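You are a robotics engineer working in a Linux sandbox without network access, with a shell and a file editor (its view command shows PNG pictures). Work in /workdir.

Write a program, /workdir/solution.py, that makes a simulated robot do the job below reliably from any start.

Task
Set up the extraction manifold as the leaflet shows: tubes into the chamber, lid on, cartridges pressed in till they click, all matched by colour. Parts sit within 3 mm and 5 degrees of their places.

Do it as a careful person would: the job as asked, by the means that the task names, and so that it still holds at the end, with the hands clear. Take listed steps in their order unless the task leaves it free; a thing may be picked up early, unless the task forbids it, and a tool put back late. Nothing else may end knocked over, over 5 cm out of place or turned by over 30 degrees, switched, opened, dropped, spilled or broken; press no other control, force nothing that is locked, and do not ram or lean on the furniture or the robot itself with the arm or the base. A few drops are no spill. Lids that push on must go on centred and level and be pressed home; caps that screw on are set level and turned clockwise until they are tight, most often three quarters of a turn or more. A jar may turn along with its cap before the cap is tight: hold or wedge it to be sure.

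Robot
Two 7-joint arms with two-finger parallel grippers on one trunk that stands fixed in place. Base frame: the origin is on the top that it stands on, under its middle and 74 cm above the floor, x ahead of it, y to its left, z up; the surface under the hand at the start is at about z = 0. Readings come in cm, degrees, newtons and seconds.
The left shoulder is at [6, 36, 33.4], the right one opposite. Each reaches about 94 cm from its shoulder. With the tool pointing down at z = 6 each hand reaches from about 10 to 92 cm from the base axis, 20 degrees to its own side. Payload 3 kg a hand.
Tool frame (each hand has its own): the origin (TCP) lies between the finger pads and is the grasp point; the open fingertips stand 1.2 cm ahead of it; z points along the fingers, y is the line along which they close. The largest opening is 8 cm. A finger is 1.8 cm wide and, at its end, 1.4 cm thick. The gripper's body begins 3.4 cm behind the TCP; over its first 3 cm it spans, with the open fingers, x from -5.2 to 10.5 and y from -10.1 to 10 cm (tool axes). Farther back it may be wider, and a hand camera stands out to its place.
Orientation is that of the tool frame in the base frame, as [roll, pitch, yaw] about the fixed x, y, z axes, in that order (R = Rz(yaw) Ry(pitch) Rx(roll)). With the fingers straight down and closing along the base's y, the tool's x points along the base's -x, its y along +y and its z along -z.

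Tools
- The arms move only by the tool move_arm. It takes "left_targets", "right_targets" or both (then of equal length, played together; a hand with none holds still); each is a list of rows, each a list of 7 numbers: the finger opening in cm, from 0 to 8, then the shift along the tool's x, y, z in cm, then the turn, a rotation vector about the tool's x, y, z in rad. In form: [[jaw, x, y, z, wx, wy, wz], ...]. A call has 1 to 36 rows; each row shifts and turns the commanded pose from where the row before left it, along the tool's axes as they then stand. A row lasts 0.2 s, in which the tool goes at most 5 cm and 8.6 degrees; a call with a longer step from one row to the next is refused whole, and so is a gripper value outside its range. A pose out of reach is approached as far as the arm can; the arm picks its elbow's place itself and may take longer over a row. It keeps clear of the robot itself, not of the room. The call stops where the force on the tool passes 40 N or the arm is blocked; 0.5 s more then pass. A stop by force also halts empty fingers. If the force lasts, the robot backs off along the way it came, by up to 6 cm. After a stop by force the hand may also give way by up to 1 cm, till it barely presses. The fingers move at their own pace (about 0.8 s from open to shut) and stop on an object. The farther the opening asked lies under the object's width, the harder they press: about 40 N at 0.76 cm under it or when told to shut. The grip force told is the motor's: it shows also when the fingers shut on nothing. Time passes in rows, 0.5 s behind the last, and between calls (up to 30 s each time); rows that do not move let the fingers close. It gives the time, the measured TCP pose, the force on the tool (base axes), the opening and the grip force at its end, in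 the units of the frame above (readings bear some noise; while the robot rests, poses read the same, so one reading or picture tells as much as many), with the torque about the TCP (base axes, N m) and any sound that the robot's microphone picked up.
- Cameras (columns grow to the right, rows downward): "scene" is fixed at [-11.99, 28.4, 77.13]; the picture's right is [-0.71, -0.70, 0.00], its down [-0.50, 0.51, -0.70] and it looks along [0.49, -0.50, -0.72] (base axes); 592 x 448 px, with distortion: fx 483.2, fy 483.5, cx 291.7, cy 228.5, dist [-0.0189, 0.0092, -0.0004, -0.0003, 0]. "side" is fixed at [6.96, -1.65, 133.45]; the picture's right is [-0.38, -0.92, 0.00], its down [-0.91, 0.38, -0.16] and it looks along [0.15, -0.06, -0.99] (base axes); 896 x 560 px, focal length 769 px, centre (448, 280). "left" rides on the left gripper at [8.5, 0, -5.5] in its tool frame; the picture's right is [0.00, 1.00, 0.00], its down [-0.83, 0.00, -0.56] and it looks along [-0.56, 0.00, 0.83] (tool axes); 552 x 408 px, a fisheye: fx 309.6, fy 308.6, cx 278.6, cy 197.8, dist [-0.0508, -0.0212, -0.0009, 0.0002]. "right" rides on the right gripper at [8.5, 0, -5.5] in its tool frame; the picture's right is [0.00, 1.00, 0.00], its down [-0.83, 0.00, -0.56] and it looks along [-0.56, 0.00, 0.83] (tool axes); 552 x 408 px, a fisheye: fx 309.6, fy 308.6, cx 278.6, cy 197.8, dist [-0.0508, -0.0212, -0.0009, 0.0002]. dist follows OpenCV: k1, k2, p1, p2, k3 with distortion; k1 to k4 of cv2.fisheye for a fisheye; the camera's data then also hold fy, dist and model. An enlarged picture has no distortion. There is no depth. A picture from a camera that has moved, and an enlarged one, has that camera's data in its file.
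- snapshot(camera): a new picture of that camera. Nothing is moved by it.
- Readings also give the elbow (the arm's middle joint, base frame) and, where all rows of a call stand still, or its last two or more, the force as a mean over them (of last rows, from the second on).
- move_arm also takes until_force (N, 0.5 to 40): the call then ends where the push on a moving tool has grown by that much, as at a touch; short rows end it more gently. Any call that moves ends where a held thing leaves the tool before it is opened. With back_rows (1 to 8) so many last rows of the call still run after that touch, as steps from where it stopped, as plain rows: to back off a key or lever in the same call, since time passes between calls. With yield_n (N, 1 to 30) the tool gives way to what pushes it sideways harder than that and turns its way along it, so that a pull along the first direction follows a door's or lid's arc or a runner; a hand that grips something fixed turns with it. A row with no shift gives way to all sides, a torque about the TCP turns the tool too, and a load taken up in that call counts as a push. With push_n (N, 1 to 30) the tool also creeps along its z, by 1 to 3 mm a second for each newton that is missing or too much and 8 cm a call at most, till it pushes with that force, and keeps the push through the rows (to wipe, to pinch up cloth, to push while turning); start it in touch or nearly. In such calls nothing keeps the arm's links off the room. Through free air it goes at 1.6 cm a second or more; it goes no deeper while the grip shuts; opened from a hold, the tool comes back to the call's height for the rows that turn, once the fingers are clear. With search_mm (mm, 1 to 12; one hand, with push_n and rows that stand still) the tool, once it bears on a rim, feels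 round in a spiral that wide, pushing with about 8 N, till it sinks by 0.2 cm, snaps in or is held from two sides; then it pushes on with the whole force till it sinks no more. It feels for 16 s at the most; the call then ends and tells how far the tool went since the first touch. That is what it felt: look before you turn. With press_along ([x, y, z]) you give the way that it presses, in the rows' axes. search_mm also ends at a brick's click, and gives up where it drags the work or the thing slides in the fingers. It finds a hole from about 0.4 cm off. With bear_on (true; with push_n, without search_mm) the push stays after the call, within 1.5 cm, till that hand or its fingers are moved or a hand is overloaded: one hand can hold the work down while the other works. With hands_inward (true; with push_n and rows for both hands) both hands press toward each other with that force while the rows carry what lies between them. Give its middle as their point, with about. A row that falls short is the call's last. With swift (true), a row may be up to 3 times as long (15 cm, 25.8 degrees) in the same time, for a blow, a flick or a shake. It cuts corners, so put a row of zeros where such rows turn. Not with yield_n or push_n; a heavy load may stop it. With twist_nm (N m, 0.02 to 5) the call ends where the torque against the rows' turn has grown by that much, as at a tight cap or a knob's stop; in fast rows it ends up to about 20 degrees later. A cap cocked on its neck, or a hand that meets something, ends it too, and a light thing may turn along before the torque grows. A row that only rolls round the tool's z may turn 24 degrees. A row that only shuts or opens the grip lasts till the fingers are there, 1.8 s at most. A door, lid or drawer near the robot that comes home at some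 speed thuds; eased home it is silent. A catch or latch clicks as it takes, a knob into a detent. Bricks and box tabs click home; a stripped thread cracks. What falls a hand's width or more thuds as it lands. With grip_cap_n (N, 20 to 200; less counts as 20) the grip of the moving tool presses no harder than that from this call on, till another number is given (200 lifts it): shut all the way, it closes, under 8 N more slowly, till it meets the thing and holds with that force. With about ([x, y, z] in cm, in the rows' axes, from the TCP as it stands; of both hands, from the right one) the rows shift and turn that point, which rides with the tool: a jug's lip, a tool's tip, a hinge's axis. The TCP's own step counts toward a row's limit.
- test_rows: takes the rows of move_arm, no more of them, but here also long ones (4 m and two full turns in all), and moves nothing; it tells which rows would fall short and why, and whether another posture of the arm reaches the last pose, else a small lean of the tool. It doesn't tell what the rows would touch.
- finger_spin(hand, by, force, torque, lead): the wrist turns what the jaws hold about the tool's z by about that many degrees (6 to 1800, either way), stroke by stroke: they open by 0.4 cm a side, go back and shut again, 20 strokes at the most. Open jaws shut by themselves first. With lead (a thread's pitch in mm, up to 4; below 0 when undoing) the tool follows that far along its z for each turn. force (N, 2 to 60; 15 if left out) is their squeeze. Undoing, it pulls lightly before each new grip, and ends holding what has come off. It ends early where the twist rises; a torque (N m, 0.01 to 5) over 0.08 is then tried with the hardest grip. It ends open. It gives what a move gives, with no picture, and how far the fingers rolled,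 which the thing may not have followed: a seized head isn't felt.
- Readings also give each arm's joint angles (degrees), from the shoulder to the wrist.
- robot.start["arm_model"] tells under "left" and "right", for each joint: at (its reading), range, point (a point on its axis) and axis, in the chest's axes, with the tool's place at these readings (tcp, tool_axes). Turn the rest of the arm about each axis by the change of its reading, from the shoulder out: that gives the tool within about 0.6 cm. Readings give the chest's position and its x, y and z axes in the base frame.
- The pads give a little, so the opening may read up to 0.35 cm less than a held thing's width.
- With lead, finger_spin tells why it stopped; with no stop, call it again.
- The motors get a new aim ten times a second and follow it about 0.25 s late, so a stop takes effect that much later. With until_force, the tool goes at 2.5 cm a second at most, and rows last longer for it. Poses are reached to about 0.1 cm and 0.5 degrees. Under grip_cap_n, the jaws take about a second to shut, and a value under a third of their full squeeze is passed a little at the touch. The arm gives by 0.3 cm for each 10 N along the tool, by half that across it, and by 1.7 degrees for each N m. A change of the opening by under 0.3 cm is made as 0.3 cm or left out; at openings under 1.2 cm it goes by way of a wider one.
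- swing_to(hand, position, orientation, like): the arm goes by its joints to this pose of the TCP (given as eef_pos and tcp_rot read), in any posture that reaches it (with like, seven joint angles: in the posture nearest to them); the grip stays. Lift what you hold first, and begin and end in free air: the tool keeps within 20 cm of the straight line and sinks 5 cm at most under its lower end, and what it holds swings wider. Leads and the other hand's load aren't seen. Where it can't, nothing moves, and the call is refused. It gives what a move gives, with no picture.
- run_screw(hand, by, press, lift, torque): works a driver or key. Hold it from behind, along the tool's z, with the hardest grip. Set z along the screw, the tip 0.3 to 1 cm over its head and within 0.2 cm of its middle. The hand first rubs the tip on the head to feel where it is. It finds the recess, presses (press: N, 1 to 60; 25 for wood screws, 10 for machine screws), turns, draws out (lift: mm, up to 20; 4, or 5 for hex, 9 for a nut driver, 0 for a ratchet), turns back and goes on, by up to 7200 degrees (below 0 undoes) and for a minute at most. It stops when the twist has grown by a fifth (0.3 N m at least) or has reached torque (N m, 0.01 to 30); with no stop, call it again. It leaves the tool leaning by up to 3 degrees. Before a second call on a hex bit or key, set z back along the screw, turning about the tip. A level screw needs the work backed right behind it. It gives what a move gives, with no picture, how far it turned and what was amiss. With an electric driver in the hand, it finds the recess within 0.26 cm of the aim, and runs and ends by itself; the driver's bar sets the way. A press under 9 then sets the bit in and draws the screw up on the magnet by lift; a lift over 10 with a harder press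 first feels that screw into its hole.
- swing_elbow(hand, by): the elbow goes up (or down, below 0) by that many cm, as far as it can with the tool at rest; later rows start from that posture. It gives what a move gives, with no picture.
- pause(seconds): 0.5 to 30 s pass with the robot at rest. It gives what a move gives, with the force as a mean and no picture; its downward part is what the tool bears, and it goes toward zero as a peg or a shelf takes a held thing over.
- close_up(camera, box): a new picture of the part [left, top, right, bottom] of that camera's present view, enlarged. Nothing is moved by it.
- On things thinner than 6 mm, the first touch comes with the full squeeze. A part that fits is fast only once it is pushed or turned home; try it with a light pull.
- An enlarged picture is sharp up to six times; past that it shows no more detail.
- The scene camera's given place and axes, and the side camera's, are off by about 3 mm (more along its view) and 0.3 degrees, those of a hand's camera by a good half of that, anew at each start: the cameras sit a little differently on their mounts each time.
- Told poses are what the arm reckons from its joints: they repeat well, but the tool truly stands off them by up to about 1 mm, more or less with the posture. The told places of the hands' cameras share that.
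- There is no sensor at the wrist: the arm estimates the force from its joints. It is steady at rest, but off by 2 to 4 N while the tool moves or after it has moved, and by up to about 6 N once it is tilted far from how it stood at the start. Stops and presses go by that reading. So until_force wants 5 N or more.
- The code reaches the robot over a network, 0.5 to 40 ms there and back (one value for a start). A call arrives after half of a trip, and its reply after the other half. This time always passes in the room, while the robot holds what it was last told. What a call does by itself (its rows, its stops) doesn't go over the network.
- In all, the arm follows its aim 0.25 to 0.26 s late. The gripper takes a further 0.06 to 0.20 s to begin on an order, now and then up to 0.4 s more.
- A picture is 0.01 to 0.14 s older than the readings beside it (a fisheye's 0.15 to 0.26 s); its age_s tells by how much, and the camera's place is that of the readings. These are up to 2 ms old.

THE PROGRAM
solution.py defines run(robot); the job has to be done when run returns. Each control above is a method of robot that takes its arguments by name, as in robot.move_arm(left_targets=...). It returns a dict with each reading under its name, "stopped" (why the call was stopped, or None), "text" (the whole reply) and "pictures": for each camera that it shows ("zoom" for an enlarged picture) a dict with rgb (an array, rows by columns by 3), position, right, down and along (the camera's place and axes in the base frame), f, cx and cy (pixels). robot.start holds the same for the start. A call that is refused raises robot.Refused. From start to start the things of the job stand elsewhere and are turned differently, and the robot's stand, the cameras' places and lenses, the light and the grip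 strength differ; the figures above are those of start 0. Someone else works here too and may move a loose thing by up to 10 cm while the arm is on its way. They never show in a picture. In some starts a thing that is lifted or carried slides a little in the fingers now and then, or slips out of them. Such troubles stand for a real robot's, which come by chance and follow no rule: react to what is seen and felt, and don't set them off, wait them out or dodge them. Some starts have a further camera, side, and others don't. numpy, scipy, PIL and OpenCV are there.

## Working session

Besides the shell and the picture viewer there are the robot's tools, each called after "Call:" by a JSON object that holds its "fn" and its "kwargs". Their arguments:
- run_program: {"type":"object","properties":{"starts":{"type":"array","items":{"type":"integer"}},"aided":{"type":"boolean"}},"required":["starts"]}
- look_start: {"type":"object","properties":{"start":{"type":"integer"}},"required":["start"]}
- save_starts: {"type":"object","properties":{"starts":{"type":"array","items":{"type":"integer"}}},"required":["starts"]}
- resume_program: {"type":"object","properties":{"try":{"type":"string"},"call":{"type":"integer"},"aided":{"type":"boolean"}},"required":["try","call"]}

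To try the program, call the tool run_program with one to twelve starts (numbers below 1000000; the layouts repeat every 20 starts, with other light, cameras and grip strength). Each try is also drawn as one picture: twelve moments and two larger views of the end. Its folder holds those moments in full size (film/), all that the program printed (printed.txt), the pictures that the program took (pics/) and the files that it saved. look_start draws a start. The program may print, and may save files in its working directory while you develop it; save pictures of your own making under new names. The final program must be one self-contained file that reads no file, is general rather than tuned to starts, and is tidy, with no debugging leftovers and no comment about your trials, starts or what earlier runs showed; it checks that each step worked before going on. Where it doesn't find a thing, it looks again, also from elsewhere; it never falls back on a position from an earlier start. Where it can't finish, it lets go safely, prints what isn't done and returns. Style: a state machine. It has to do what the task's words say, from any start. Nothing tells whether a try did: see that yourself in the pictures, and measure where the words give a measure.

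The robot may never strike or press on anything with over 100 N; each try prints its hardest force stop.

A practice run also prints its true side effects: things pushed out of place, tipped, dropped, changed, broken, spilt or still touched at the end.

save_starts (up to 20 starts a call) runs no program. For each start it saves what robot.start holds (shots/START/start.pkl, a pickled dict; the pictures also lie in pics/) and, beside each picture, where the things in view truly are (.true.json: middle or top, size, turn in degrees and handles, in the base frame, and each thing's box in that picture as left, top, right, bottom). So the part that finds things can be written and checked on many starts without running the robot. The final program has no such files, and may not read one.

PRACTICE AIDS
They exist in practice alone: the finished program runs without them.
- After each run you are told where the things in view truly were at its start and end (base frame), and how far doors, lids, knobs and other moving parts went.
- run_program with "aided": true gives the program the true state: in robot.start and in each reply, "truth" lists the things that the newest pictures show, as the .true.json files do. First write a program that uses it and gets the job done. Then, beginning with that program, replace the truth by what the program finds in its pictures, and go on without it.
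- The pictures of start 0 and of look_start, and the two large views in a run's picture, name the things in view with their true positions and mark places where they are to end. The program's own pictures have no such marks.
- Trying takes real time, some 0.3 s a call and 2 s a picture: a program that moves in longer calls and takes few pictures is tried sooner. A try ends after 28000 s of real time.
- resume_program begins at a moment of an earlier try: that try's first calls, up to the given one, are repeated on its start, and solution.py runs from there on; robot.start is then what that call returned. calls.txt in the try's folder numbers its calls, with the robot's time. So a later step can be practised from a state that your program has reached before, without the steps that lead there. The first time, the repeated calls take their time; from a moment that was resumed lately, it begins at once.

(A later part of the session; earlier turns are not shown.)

```bash
cd /workdir && ls -la && ls src dev runs && cat src/a_geometry.py src/b_arm.py
```

```text
total 52
drwxr-xr-x  8 agent agent 4096 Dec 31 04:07 .
drwxr-xr-x 22 root  root  4096 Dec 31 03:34 ..
drwxr-xr-x  2 agent agent 4096 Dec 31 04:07 dev
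-rw-r--r--  1 agent agent  980 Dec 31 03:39 lay.py
-rw-r--r--  1 agent agent  416 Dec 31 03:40 lay2.py
drwxr-xr-x  2 agent agent 4096 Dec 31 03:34 pics
drwxr-xr-x 15 agent agent 4096 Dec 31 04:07 runs
drwxr-xr-x 22 agent agent 4096 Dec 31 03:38 shots
-rw-r--r--  1 agent agent 9636 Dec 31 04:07 solution.py
drwxr-xr-x  2 agent agent 4096 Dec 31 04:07 src
drwxr-xr-x  3 agent agent 4096 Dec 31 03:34 start0
dev:
ba.py
base.py
cal1.pkl
cal13.pkl
cal8.pkl
collect.py
grid.py
kin.py
mont.py
vis.py

runs:
002_start0
003_start0
004_start0
005_start0
006_start1
006_start13
006_start8
007_start8
008_start1
009_start18
009_start2
009_start4
009_start6

src:
a_geometry.py
b_arm.py
"""Sets up the extraction manifold: tubes into the chamber, lid on, cartridges clicked in.

Everything is found with the two hand cameras, by fitting the outlines of the parts to the
pictures. Lengths are in cm, angles in degrees, poses are 4 x 4 matrices.
"""
import itertools

import cv2
import numpy as np
from scipy.ndimage import gaussian_filter1d, map_coordinates
from scipy.spatial.transform import Rotation

# --------------------------------------------------------------------------- geometry

UP = np.array([0.0, 0.0, 1.0])


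def turn(axis, angle):
    """Rotation about one axis; an array of angles gives an array of poses."""
    a = np.radians(np.asarray(angle, float))
    i, j, k = {'x': (0, 1, 2), 'y': (1, 2, 0), 'z': (2, 0, 1)}[axis]
    pose = np.zeros(a.shape + (4, 4))
    pose[..., i, i] = pose[..., 3, 3] = 1
    pose[..., j, j] = pose[..., k, k] = np.cos(a)
    pose[..., k, j] = np.sin(a)
    pose[..., j, k] = -np.sin(a)
    return pose


def shift(x, y, z):
    pose = np.eye(4)
    pose[:3, 3] = x, y, z
    return pose


def inv(pose):
    return np.linalg.inv(pose)


def apply(pose, points):
    return np.asarray(points, float) @ pose[:3, :3].T + pose[:3, 3]


def unit(v):
    return v / (np.linalg.norm(v, axis=-1, keepdims=True) + 1e-12)


def twist(step):
    """The pose made of a shift and a rotation vector."""
    pose = shift(*step[:3])
    pose[:3, :3] = Rotation.from_rotvec(step[3:]).as_matrix()
    return pose


def step_between(a, b):
    """Shift and rotation vector that lead from a to b, in the axes of a."""
    d = inv(a) @ b
    return np.r_[d[:3, 3], Rotation.from_matrix(d[:3, :3]).as_rotvec()]


def gap(a, b):
    """Distance and angle between two poses."""
    step = step_between(a, b)
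    return np.linalg.norm(step[:3]), np.degrees(np.linalg.norm(step[3:]))


def blend(a, b, t):
    return a @ twist(step_between(a, b) * t)


def flat(x, y, z, yaw):
    return shift(x, y, z) @ turn('z', yaw)


def yaw_of(pose):
    return np.degrees(np.arctan2(pose[1, 0], pose[0, 0]))


def pointing_down(point, yaw=0.0, lean=0.0):
    """A tool pose; at yaw 0 its camera is toward -x, and a lean lowers the camera's side."""
    return flat(*point, yaw) @ turn('y', 180 - lean)


def along(point, direction):
    """A pose at the point whose z is the direction and whose y is level."""
    z = unit(np.asarray(direction, float))
    y = unit(np.cross(UP, z)) if abs(z[2]) < 0.9999 else np.array([0.0, 1.0, 0.0])
    x = unit(np.cross(y, z))
    pose = shift(*point)
    pose[:3, :3] = np.stack([x, np.cross(z, x), z], 1)
    return pose


def angle_between(a, b):
    return np.degrees(np.arccos(np.clip(unit(a) @ unit(b), -1, 1)))


# --------------------------------------------------------------------------- the arms

UPPER_ARM = np.array([8.25, 0.0, 31.6])
FOREARM = np.array([-8.25, 0.0, 38.4])
WRIST_TO_TOOL = np.array([-8.8, 0.0, 20.7])
RESTING = np.array([-25.0, -30.0, 0.0, 105.0, 0.0, 95.0, 0.0])


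class Kinematics:
    """Forward and inverse kinematics of one arm."""

    def __init__(self, start, hand):
        model = start['arm_model'][hand]
        self.side = 1 if hand == 'left' else -1
        self.signs = np.where(np.arange(7) % 2, 1, -self.side)
        self.shoulder = np.add(start['chest position'], model['point'][0])
        self.low, self.high = np.array(model['range']).T

    def chain(self, joints):
        """The tool's pose, the elbow and the wrist."""
        q = np.asarray(joints) * self.signs
        upper = turn('z', q[..., 0]) @ turn('y', q[..., 1]) @ turn('z', q[..., 2])
        fore = upper @ turn('y', q[..., 3])
        hand = fore @ turn('z', q[..., 4]) @ turn('y', q[..., 5])
        elbow = self.shoulder + upper[..., :3, :3] @ UPPER_ARM
        wrist = elbow + fore[..., :3, :3] @ FOREARM
        pose = hand @ turn('z', q[..., 6])
        pose[..., :3, 3] = wrist + hand[..., :3, :3] @ WRIST_TO_TOOL
        return pose, elbow, wrist

    def postures(self, pose):
        """All sets of joint angles for a pose, sampled along the last joint."""
        q7 = np.arange(self.low[6], self.high[6], 1.0) * self.signs[6]
        hand = (pose @ turn('z', -q7))[:, :3, :3]
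        reach = pose[:3, 3] - hand @ WRIST_TO_TOOL - self.shoulder
        a, b = np.linalg.norm(UPPER_ARM), np.linalg.norm(FOREARM)
        bend = ((reach ** 2).sum(1) - a * a - b * b) / (2 * a * b)
        straight = np.arctan2(*UPPER_ARM[::2]) - np.arctan2(*FOREARM[::2])
        q4 = np.degrees(straight + np.arccos(np.clip(bend, -1, 1)))
        in_fore = turn('y', -q4)[:, :3, :3] @ UPPER_ARM + FOREARM
        in_hand = np.einsum('nji,nj->ni', hand, reach)
        sine = -in_hand[:, 1] / in_fore[:, 0]
        ok = (np.abs(bend) < 1) & (np.abs(sine) < 1)
        hand, q4, q7, in_fore, in_hand = hand[ok], q4[ok], q7[ok], in_fore[ok], in_hand[ok]
        roll = np.degrees(np.arcsin(sine[ok]))
        found = []
        for q5 in (roll, (360 - roll) % 360 - 180):
            q6 = np.degrees(np.arctan2(in_fore[:, 0] * np.cos(np.radians(q5)), in_fore[:, 2])
                            - np.arctan2(in_hand[:, 0], in_hand[:, 2]))
            q6 = (q6 + 107) % 360 - 107
            upper = hand @ (turn('y', -q6) @ turn('z', -q5) @ turn('y', -q4))[:, :3, :3]
            for s in (1, -1):
                q1 = np.degrees(np.arctan2(s * upper[:, 1, 2], s * upper[:, 0, 2]))
                q2 = s * np.degrees(np.arccos(np.clip(upper[:, 2, 2], -1, 1)))
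                q3 = np.degrees(np.arctan2(s * upper[:, 2, 1], -s * upper[:, 2, 0]))
                found.append(np.stack([q1, q2, q3, q4, q5, q6, q7], 1) * self.signs)
        found = np.vstack(found)
        return found[((found > self.low) & (found < self.high)).all(1)]

    def strain(self, q):
        """How awkward a posture is: twisted, near a joint's end or nearly stretched out."""
        room = np.minimum(q - self.low, self.high - q)
        room[..., 3] = np.minimum(room[..., 3], (q[..., 3] - 30) / 1.5)
        tight = (np.maximum(0, 1 - room / 18) ** 2).sum(-1) + 50 * (room.min(-1) < 3)
        return (q[..., 2] / 45) ** 2 + (q[..., 4] / 110) ** 2 + 4 * tight

    def solve(self, pose, near=None):
        """The easiest posture for a pose and its strain; None where there is no good one."""
        q = self.postures(pose)
        if not len(q):
            return None, np.inf
        strain = self.strain(q)
        cost = strain if near is None else strain + (((q - near) / 50) ** 2).sum(1)
        best = np.argmin(cost)
        return (q[best], strain[best]) if strain[best] < 6 else (None, np.inf)
```

```bash
cd /workdir && cat dev/collect.py && cat /tmp/run.py; cat dev/base.py dev/grid.py dev/mont.py dev/vis.py
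```

```text
import pickle
CAM=np.array([8.5,0,-5.5])
class B:
    def __init__(s,r):
        s.r=r;s.last=r.start;s.k={h:Kinematics(r.start,h) for h in('left','right')};s.jaw={'left':8,'right':8};s.log=open('log.txt','w')
    def p(s,*a): print(*a,file=s.log,flush=True)
    def pose(s,h):
        T=shift(*s.last[h+'_eef_pos']);T[:3,:3]=Rotation.from_euler('xyz',s.last[h+'_tcp_rot'],degrees=True).as_matrix();return T
    def follow(s,h,poses,step=4.5,jaw=None,**k):
        if jaw is not None:s.jaw[h]=jaw
        rows=[];a=s.pose(h)
        for b in poses:
            d,t=gap(a,b);n=int(max(1,np.ceil(d/step),np.ceil(t/8)));c=a
            for i in range(n):
                e=blend(a,b,(i+1)/n);rows.append([s.jaw[h]]+step_between(c,e).tolist());c=e
            a=b
        for i in range(0,len(rows),36):
            s.last=s.r.move_arm(**{h+'_targets':rows[i:i+36]},**k)
            x=[l[:150] for l in s.last['text'].split('\n') if not l.startswith(('left_','right_','chest','clock')) and 'joints allow' not in l]
            if x:s.p(x)
            if s.last['stopped']:break
    def joint(s,h,T=None,q=None,tag=''):
        k=s.k[h];q0=np.array(s.last[h+'_joint angles'])
        if q is None:q=k.solve(T)[0]
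        if q is None:s.p('no ik',h,tag,T[:3,3]);return False
        n=int(np.abs(q-q0).max()/6)+1
        P=list(k.chain(q0+(q-q0)*np.linspace(0,1,n+1)[1:,None])[0])
        s.follow(h,P);s.p(tag,h,np.round(q),s.last[h+'_joint angles'],np.round(gap(s.pose(h),P[-1]),2));return True
    def save(s,h,name,box=None,X=None,rad=None):
        if X is not None:
            c=inv(s.pose(h)@shift(*CAM)@turn('y',-34.2)@turn('z',90))@np.r_[X,1];r=np.hypot(*c[:2]);t=np.arctan2(r,c[2]);u=np.array([278.6,197.8])+309*t*(1-.05*t*t)*c[:2]/r
            e=309*rad/np.linalg.norm(c[:3]);box=[int(max(0,u[0]-e)),int(max(0,u[1]-e)),int(min(552,u[0]+e)),int(min(408,u[1]+e))]
        r=s.r.close_up(camera=h,box=box) if box else s.r.snapshot(camera=h)
        pickle.dump(dict(pic=r['pictures']['zoom' if box else h],hand=h,tool=s.pose(h),other=s.pose('left' if h=='right' else 'right'),jaw=s.last[h+'_grip_width'],truth=r.get('truth')),open(name+'.pkl','wb'))
    def settle(s): s.last=s.r.pause(seconds=.5)
def run(robot):
    b=B(robot)
    lid=[t for t in robot.start['truth'] if t['name']=='manifold lid'][0]
    for h in('left','right'):
        T=b.pose(h);T[2,3]=42;b.follow(h,[T])
    b.joint('left',q=RESTING)
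    for h,s in(('right',-1),('left',1)):
        for k,y in enumerate((34,10,-12)):
            b.joint(h,pointing_down((34,s*y,38),-90*s),tag='survey');b.settle()
            b.save(h,'s%s%d'%(h[0],k));b.save(h,'z%s%d'%(h[0],k),[130,0,426,290])
            if k==0: b.save(h,'f'+h[0],[100,240,456,370]);b.save(h,'fa'+h[0],[105,255,195,345]);b.save(h,'fb'+h[0],[362,255,452,345])
        if h=='right':b.joint(h,q=RESTING)
    L=np.array(lid['centre'])+[6,0,0]
    for k,(dx,dy,yaw,lean) in enumerate(((0,6,-90,0),(4,8,-135,0),(-4,6,-45,0))):
        if b.joint(h,pointing_down((L[0]+dx,L[1]+dy,21),yaw,lean),tag='close'): b.settle();b.save(h,'t%d'%k,X=L,rad=14)
import numpy as np, cv2, pickle
from scipy.spatial.transform import Rotation as Rot

def rpy(a): return Rot.from_euler('xyz', a, degrees=True).as_matrix()
def down(yaw, tilt=0.0):
    return Rot.from_euler('z', yaw, degrees=True).as_matrix() @ np.diag([-1.,1,-1]) @ Rot.from_euler('y', tilt, degrees=True).as_matrix()

class Bot:
    def __init__(s, robot):
        s.r=robot; s.last=robot.start
        s.jaw={h:robot.start[h+'_grip_width'] for h in('left','right')}
        s.n=0
    def pose(s,h): return np.array(s.last[h+'_eef_pos']), rpy(s.last[h+'_tcp_rot'])
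    def rows(s,h,way,step=4.5,turn=8.0,jaw=None):
        p,R=s.pose(h); out=[]
        jaw=s.jaw[h] if jaw is None else jaw
        for q,Q in way:
            q=np.array(q,float)
            w=Rot.from_matrix(R.T@Q).as_rotvec()
            n=max(1,int(np.ceil(max(np.linalg.norm(q-p)/step,np.degrees(np.linalg.norm(w))/turn))))
            d=(q-p)/n
            for i in range(n):
                out.append([jaw,*(R.T@d),*(w/n)]); R=R@Rot.from_rotvec(w/n).as_matrix()
            p=q
        return [[float(x) for x in r] for r in out]
    def go(s,h,p,R,jaw=None,step=4.5,turn=8.0,**k):
        rows=s.rows(h,[(p,R)],step,turn,jaw)
        if jaw is not None: s.jaw[h]=jaw
        for i in range(0,len(rows),36):
            s.last=s.r.move_arm(**{h+'_targets':rows[i:i+36]},**k)
            if s.last['stopped']: print('STOP',s.last['stopped']); break
        return s.last
    def snap(s,cam,name=None):
        r=s.r.snapshot(camera=cam); p=r['pictures'][cam]
        if name: pickle.dump({'pic':p,'truth':r.get('truth'),'read':{k:v for k,v in s.last.items() if k not in('pictures',)}},open(name+'.pkl','wb'))
        return p
    def zoom(s,cam,box,name=None):
        r=s.r.close_up(camera=cam,box=box); p=r['pictures']['zoom']
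        if name: pickle.dump({'pic':p,'truth':r.get('truth'),'read':{k:v for k,v in s.last.items() if k not in('pictures',)},'reply':{k:v for k,v in r.items() if k not in('pictures','truth')}},open(name+'.pkl','wb'))
        return p

def _R(ax,a):
    a=np.radians(np.asarray(a,float));c,s=np.cos(a),np.sin(a);M=np.zeros(a.shape+(3,3))
    i,j,k={'x':(0,1,2),'y':(1,2,0),'z':(2,0,1)}[ax]
    M[...,i,i]=1;M[...,j,j]=c;M[...,k,k]=c;M[...,j,k]=-s;M[...,k,j]=s
    return M
Rx=lambda a:_R('x',a);Ry=lambda a:_R('y',a);Rz=lambda a:_R('z',a)
UP=np.array([8.25,0,31.6]);FORE=np.array([-8.25,0,38.4]);HAND=np.array([-8.8,0,20.7])
RNG=np.array([[-164.0, 164.0], [-99.0, 99.0], [-164.0, 164.0], [6.0, 174.0], [-164.0, 164.0], [-33.0, 179.0], [-209.0, 119.0]])
def sh(h): return np.array([6,36. if h=='left' else -36.,33.4])
def sg(h): return np.array([-1,1,-1,1,-1,1,-1.]) if h=='left' else np.ones(7)
def fk(h,q):
    q=np.asarray(q)*sg(h)
    R3=Rz(q[...,0])@Ry(q[...,1])@Rz(q[...,2]);E=sh(h)+R3@UP;R4=R3@Ry(q[...,3]);W=E+R4@FORE
    R6=R4@Rz(q[...,4])@Ry(q[...,5]);return W+R6@HAND,R6@Rz(q[...,6]),E,W
def ik(h,p,R,step=2.0):
    q7=np.arange(-209,119.1,step)*sg(h)[6]
    R6=R@Rz(-q7);v=np.asarray(p)-R6@HAND-sh(h)
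    a,b=np.linalg.norm(UP),np.linalg.norm(FORE)
    c=((v**2).sum(1)-a*a-b*b)/(2*a*b);ok=np.abs(c)<1
    q4=np.degrees(np.arctan2(8.25,31.6)+np.arctan2(8.25,38.4)+np.arccos(np.clip(c,-1,1)))
    v4=Ry(-q4)@UP+FORE;v6=np.einsum('nji,nj->ni',R6,v)
    s5=-v6[:,1]/v4[:,0];ok&=np.abs(s5)<1;out=[]
    b5=np.degrees(np.arcsin(np.clip(s5,-1,1)))
    for q5 in (b5,(360-b5)%360-180):
        q6=np.degrees(np.arctan2(v4[:,0]*np.cos(np.radians(q5)),v4[:,2])-np.arctan2(v6[:,0],v6[:,2]));q6=(q6+107)%360-107
        R3=R6@Ry(-q6)@Rz(-q5)@Ry(-q4)
        for s in(1,-1):
            q2=s*np.degrees(np.arccos(np.clip(R3[:,2,2],-1,1)))
            q1=np.degrees(np.arctan2(s*R3[:,1,2],s*R3[:,0,2]));q3=np.degrees(np.arctan2(s*R3[:,2,1],-s*R3[:,2,0]))
            out.append((np.stack([q1,q2,q3,q4,q5,q6,q7],1)*sg(h))[ok])
    q=np.vstack(out)
    return q[((q>RNG[:,0])&(q<RNG[:,1])).all(1)]
def margin(q): return np.minimum(q-RNG[:,0],RNG[:,1]-q).min(-1)
def best(h,p,R):
    q=ik(h,p,R,0.5)
    if not len(q): return None
    c=np.abs(q[:,2])*.5+np.abs(q[:,4])*.3+np.maximum(0,20-margin(q))*8
    return q[np.argmin(c)]
def swing(b,h,p,R):
    q=best(h,p,R)
    try:
        b.last=b.r.swing_to(hand=h,position=[float(x) for x in p],orientation=[float(x) for x in Rot.from_matrix(R).as_euler('xyz',degrees=True)],**({} if q is None else {'like':[float(x) for x in q]}))
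        return True
    except b.r.Refused as e:
        print('refused',h,np.round(p,1),q,e);return False
CAM=np.array([8.5,0,-5.5])
def project(pic,X):
    X=np.asarray(X,float)-pic['position'];x,y,z=X@pic['right'],X@pic['down'],X@pic['along']
    if pic.get('model')=='fisheye':
        r=np.hypot(x,y)+1e-12;t=np.arctan2(r,z);k=pic['dist'];d=t*(1+k[0]*t**2+k[1]*t**4+k[2]*t**6+k[3]*t**8)/r
        return np.stack([pic['cx']+pic['f']*x*d,pic['cy']+pic['fy']*y*d],-1)
    return np.stack([pic['cx']+pic['f']*x/z,pic['cy']+pic.get('fy',pic['f'])*y/z],-1)
def zoom_at(b,cam,X,rad,name=None):
    p,R=b.pose(cam);m=b.r.start['pictures'][cam];R0=rpy(b.r.start[cam+'_tcp_rot']);T=R@R0.T
    pic=dict(m,position=p+T@(m['position']-np.array(b.r.start[cam+'_eef_pos'])),right=T@m['right'],down=T@m['down'],along=T@m['along'])
    u=project(pic,X);r=m['f']*rad/np.linalg.norm(np.array(X)-pic['position'])
    box=[int(max(0,u[0]-r)),int(max(0,u[1]-r)),int(min(552,u[0]+r)),int(min(408,u[1]+r))]
    return b.zoom(cam,box,name)
def aim(X,dist,yaw,tilt,off=0):
    R=down(yaw,tilt);a=R@Ry(off)@np.array([-0.562,0,0.827])
    return np.array(X)-dist*a-R@CAM,R
import sys;sys.path.insert(0,'/workdir/dev')
from base import *
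from mont import mont
def load(f): return pickle.load(open(f,'rb'))
def ortho(pic,O,ex,ey,xr,yr,s=60,grid=1.0):
    """resample the picture on the plane O + a ex + b ey"""
    a=np.arange(xr[0],xr[1],1/s);b=np.arange(yr[0],yr[1],1/s)
    A,B=np.meshgrid(a,b);X=np.array(O)+A[...,None]*np.array(ex)+B[...,None]*np.array(ey)
    u=project(pic,X).astype(np.float32)-0.5
    im=cv2.remap(pic['rgb'][:,:,::-1].copy(),u[...,0],u[...,1],cv2.INTER_CUBIC)
    o=im.copy()
    for g in np.arange(np.ceil(xr[0]),xr[1],grid):
        x=int((g-xr[0])*s);cv2.line(o,(x,0),(x,im.shape[0]),(0,0,255),1);cv2.putText(im,'%g'%g,(x+2,12),0,.4,(0,0,255));cv2.putText(o,'%g'%g,(x+2,12),0,.4,(0,0,255))
    for g in np.arange(np.ceil(yr[0]),yr[1],grid):
        y=int((g-yr[0])*s);cv2.line(o,(0,y),(im.shape[1],y),(0,0,255),1);cv2.putText(im,'%g'%g,(2,y-2),0,.4,(0,0,255));cv2.putText(o,'%g'%g,(2,y-2),0,.4,(0,0,255))
    return cv2.addWeighted(im,.65,o,.35,0)
import sys,cv2,numpy as np
def mont(files,out,cols=3,size=None,rot=False):
    ims=[cv2.imread(f) if isinstance(f,str) else f for f in files]
    if rot: ims=[i[::-1,::-1] for i in ims]
    if size: ims=[cv2.resize(i,None,fx=size/max(i.shape[:2]),fy=size/max(i.shape[:2]),interpolation=cv2.INTER_AREA if size<max(i.shape[:2]) else cv2.INTER_CUBIC) for i in ims]
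    H=max(i.shape[0] for i in ims);W=max(i.shape[1] for i in ims)
    rows=(len(ims)+cols-1)//cols
    M=np.zeros((rows*H,cols*W,3),np.uint8)
    for k,i in enumerate(ims): M[k//cols*H:k//cols*H+i.shape[0],k%cols*W:k%cols*W+i.shape[1]]=i
    cv2.imwrite(out,M)
if __name__=='__main__':
    a=sys.argv
    mont(a[4:],a[1],int(a[2]),int(a[3]) or None)
import sys;sys.path.insert(0,'/workdir/dev')
from grid import *
from scipy.optimize import least_squares
from scipy.ndimage import map_coordinates, gaussian_filter1d
COL=['red','yellow','green','blue']
CW={'red':(1,-.5,-.5),'yellow':(.5,.5,-1),'green':(-.5,1,-.5),'blue':(-.5,-.5,1)}
def edge(img,u,n,rng):
    """position of the steepest fall of img along n"""
    t=np.arange(-rng,rng+.01,.25);P=u[:,None]+t[None,:,None]*n[:,None]
    tan=n[:,::-1]*[1,-1];v=0
    for k in(-1,0,1):
        Q=P+k*tan[:,None];v=v+map_coordinates(img,[Q[...,1]-OFF,Q[...,0]-OFF],order=1,mode='nearest')/3
    g=-gaussian_filter1d(v,4,axis=1,order=1,mode='nearest')*4;i=np.clip(g.argmax(1),1,len(t)-2);r=np.arange(len(u))
    a,b,c=g[r,i-1],g[r,i],g[r,i+1];d=np.clip(.5*(a-c)/np.minimum(a-2*b+c,-1e-9),-1,1)
    return u+(t[i]+.25*d)[:,None]*n,b
OFF=0.5
def corr(pic,c):
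    M=np.stack([pic['right'],pic['down'],pic['along']],1);N=M@Rot.from_rotvec(np.radians(c[3:])).as_matrix()
    return dict(pic,position=pic['position']+M@c[:3],right=N[:,0],down=N[:,1],along=N[:,2])
```

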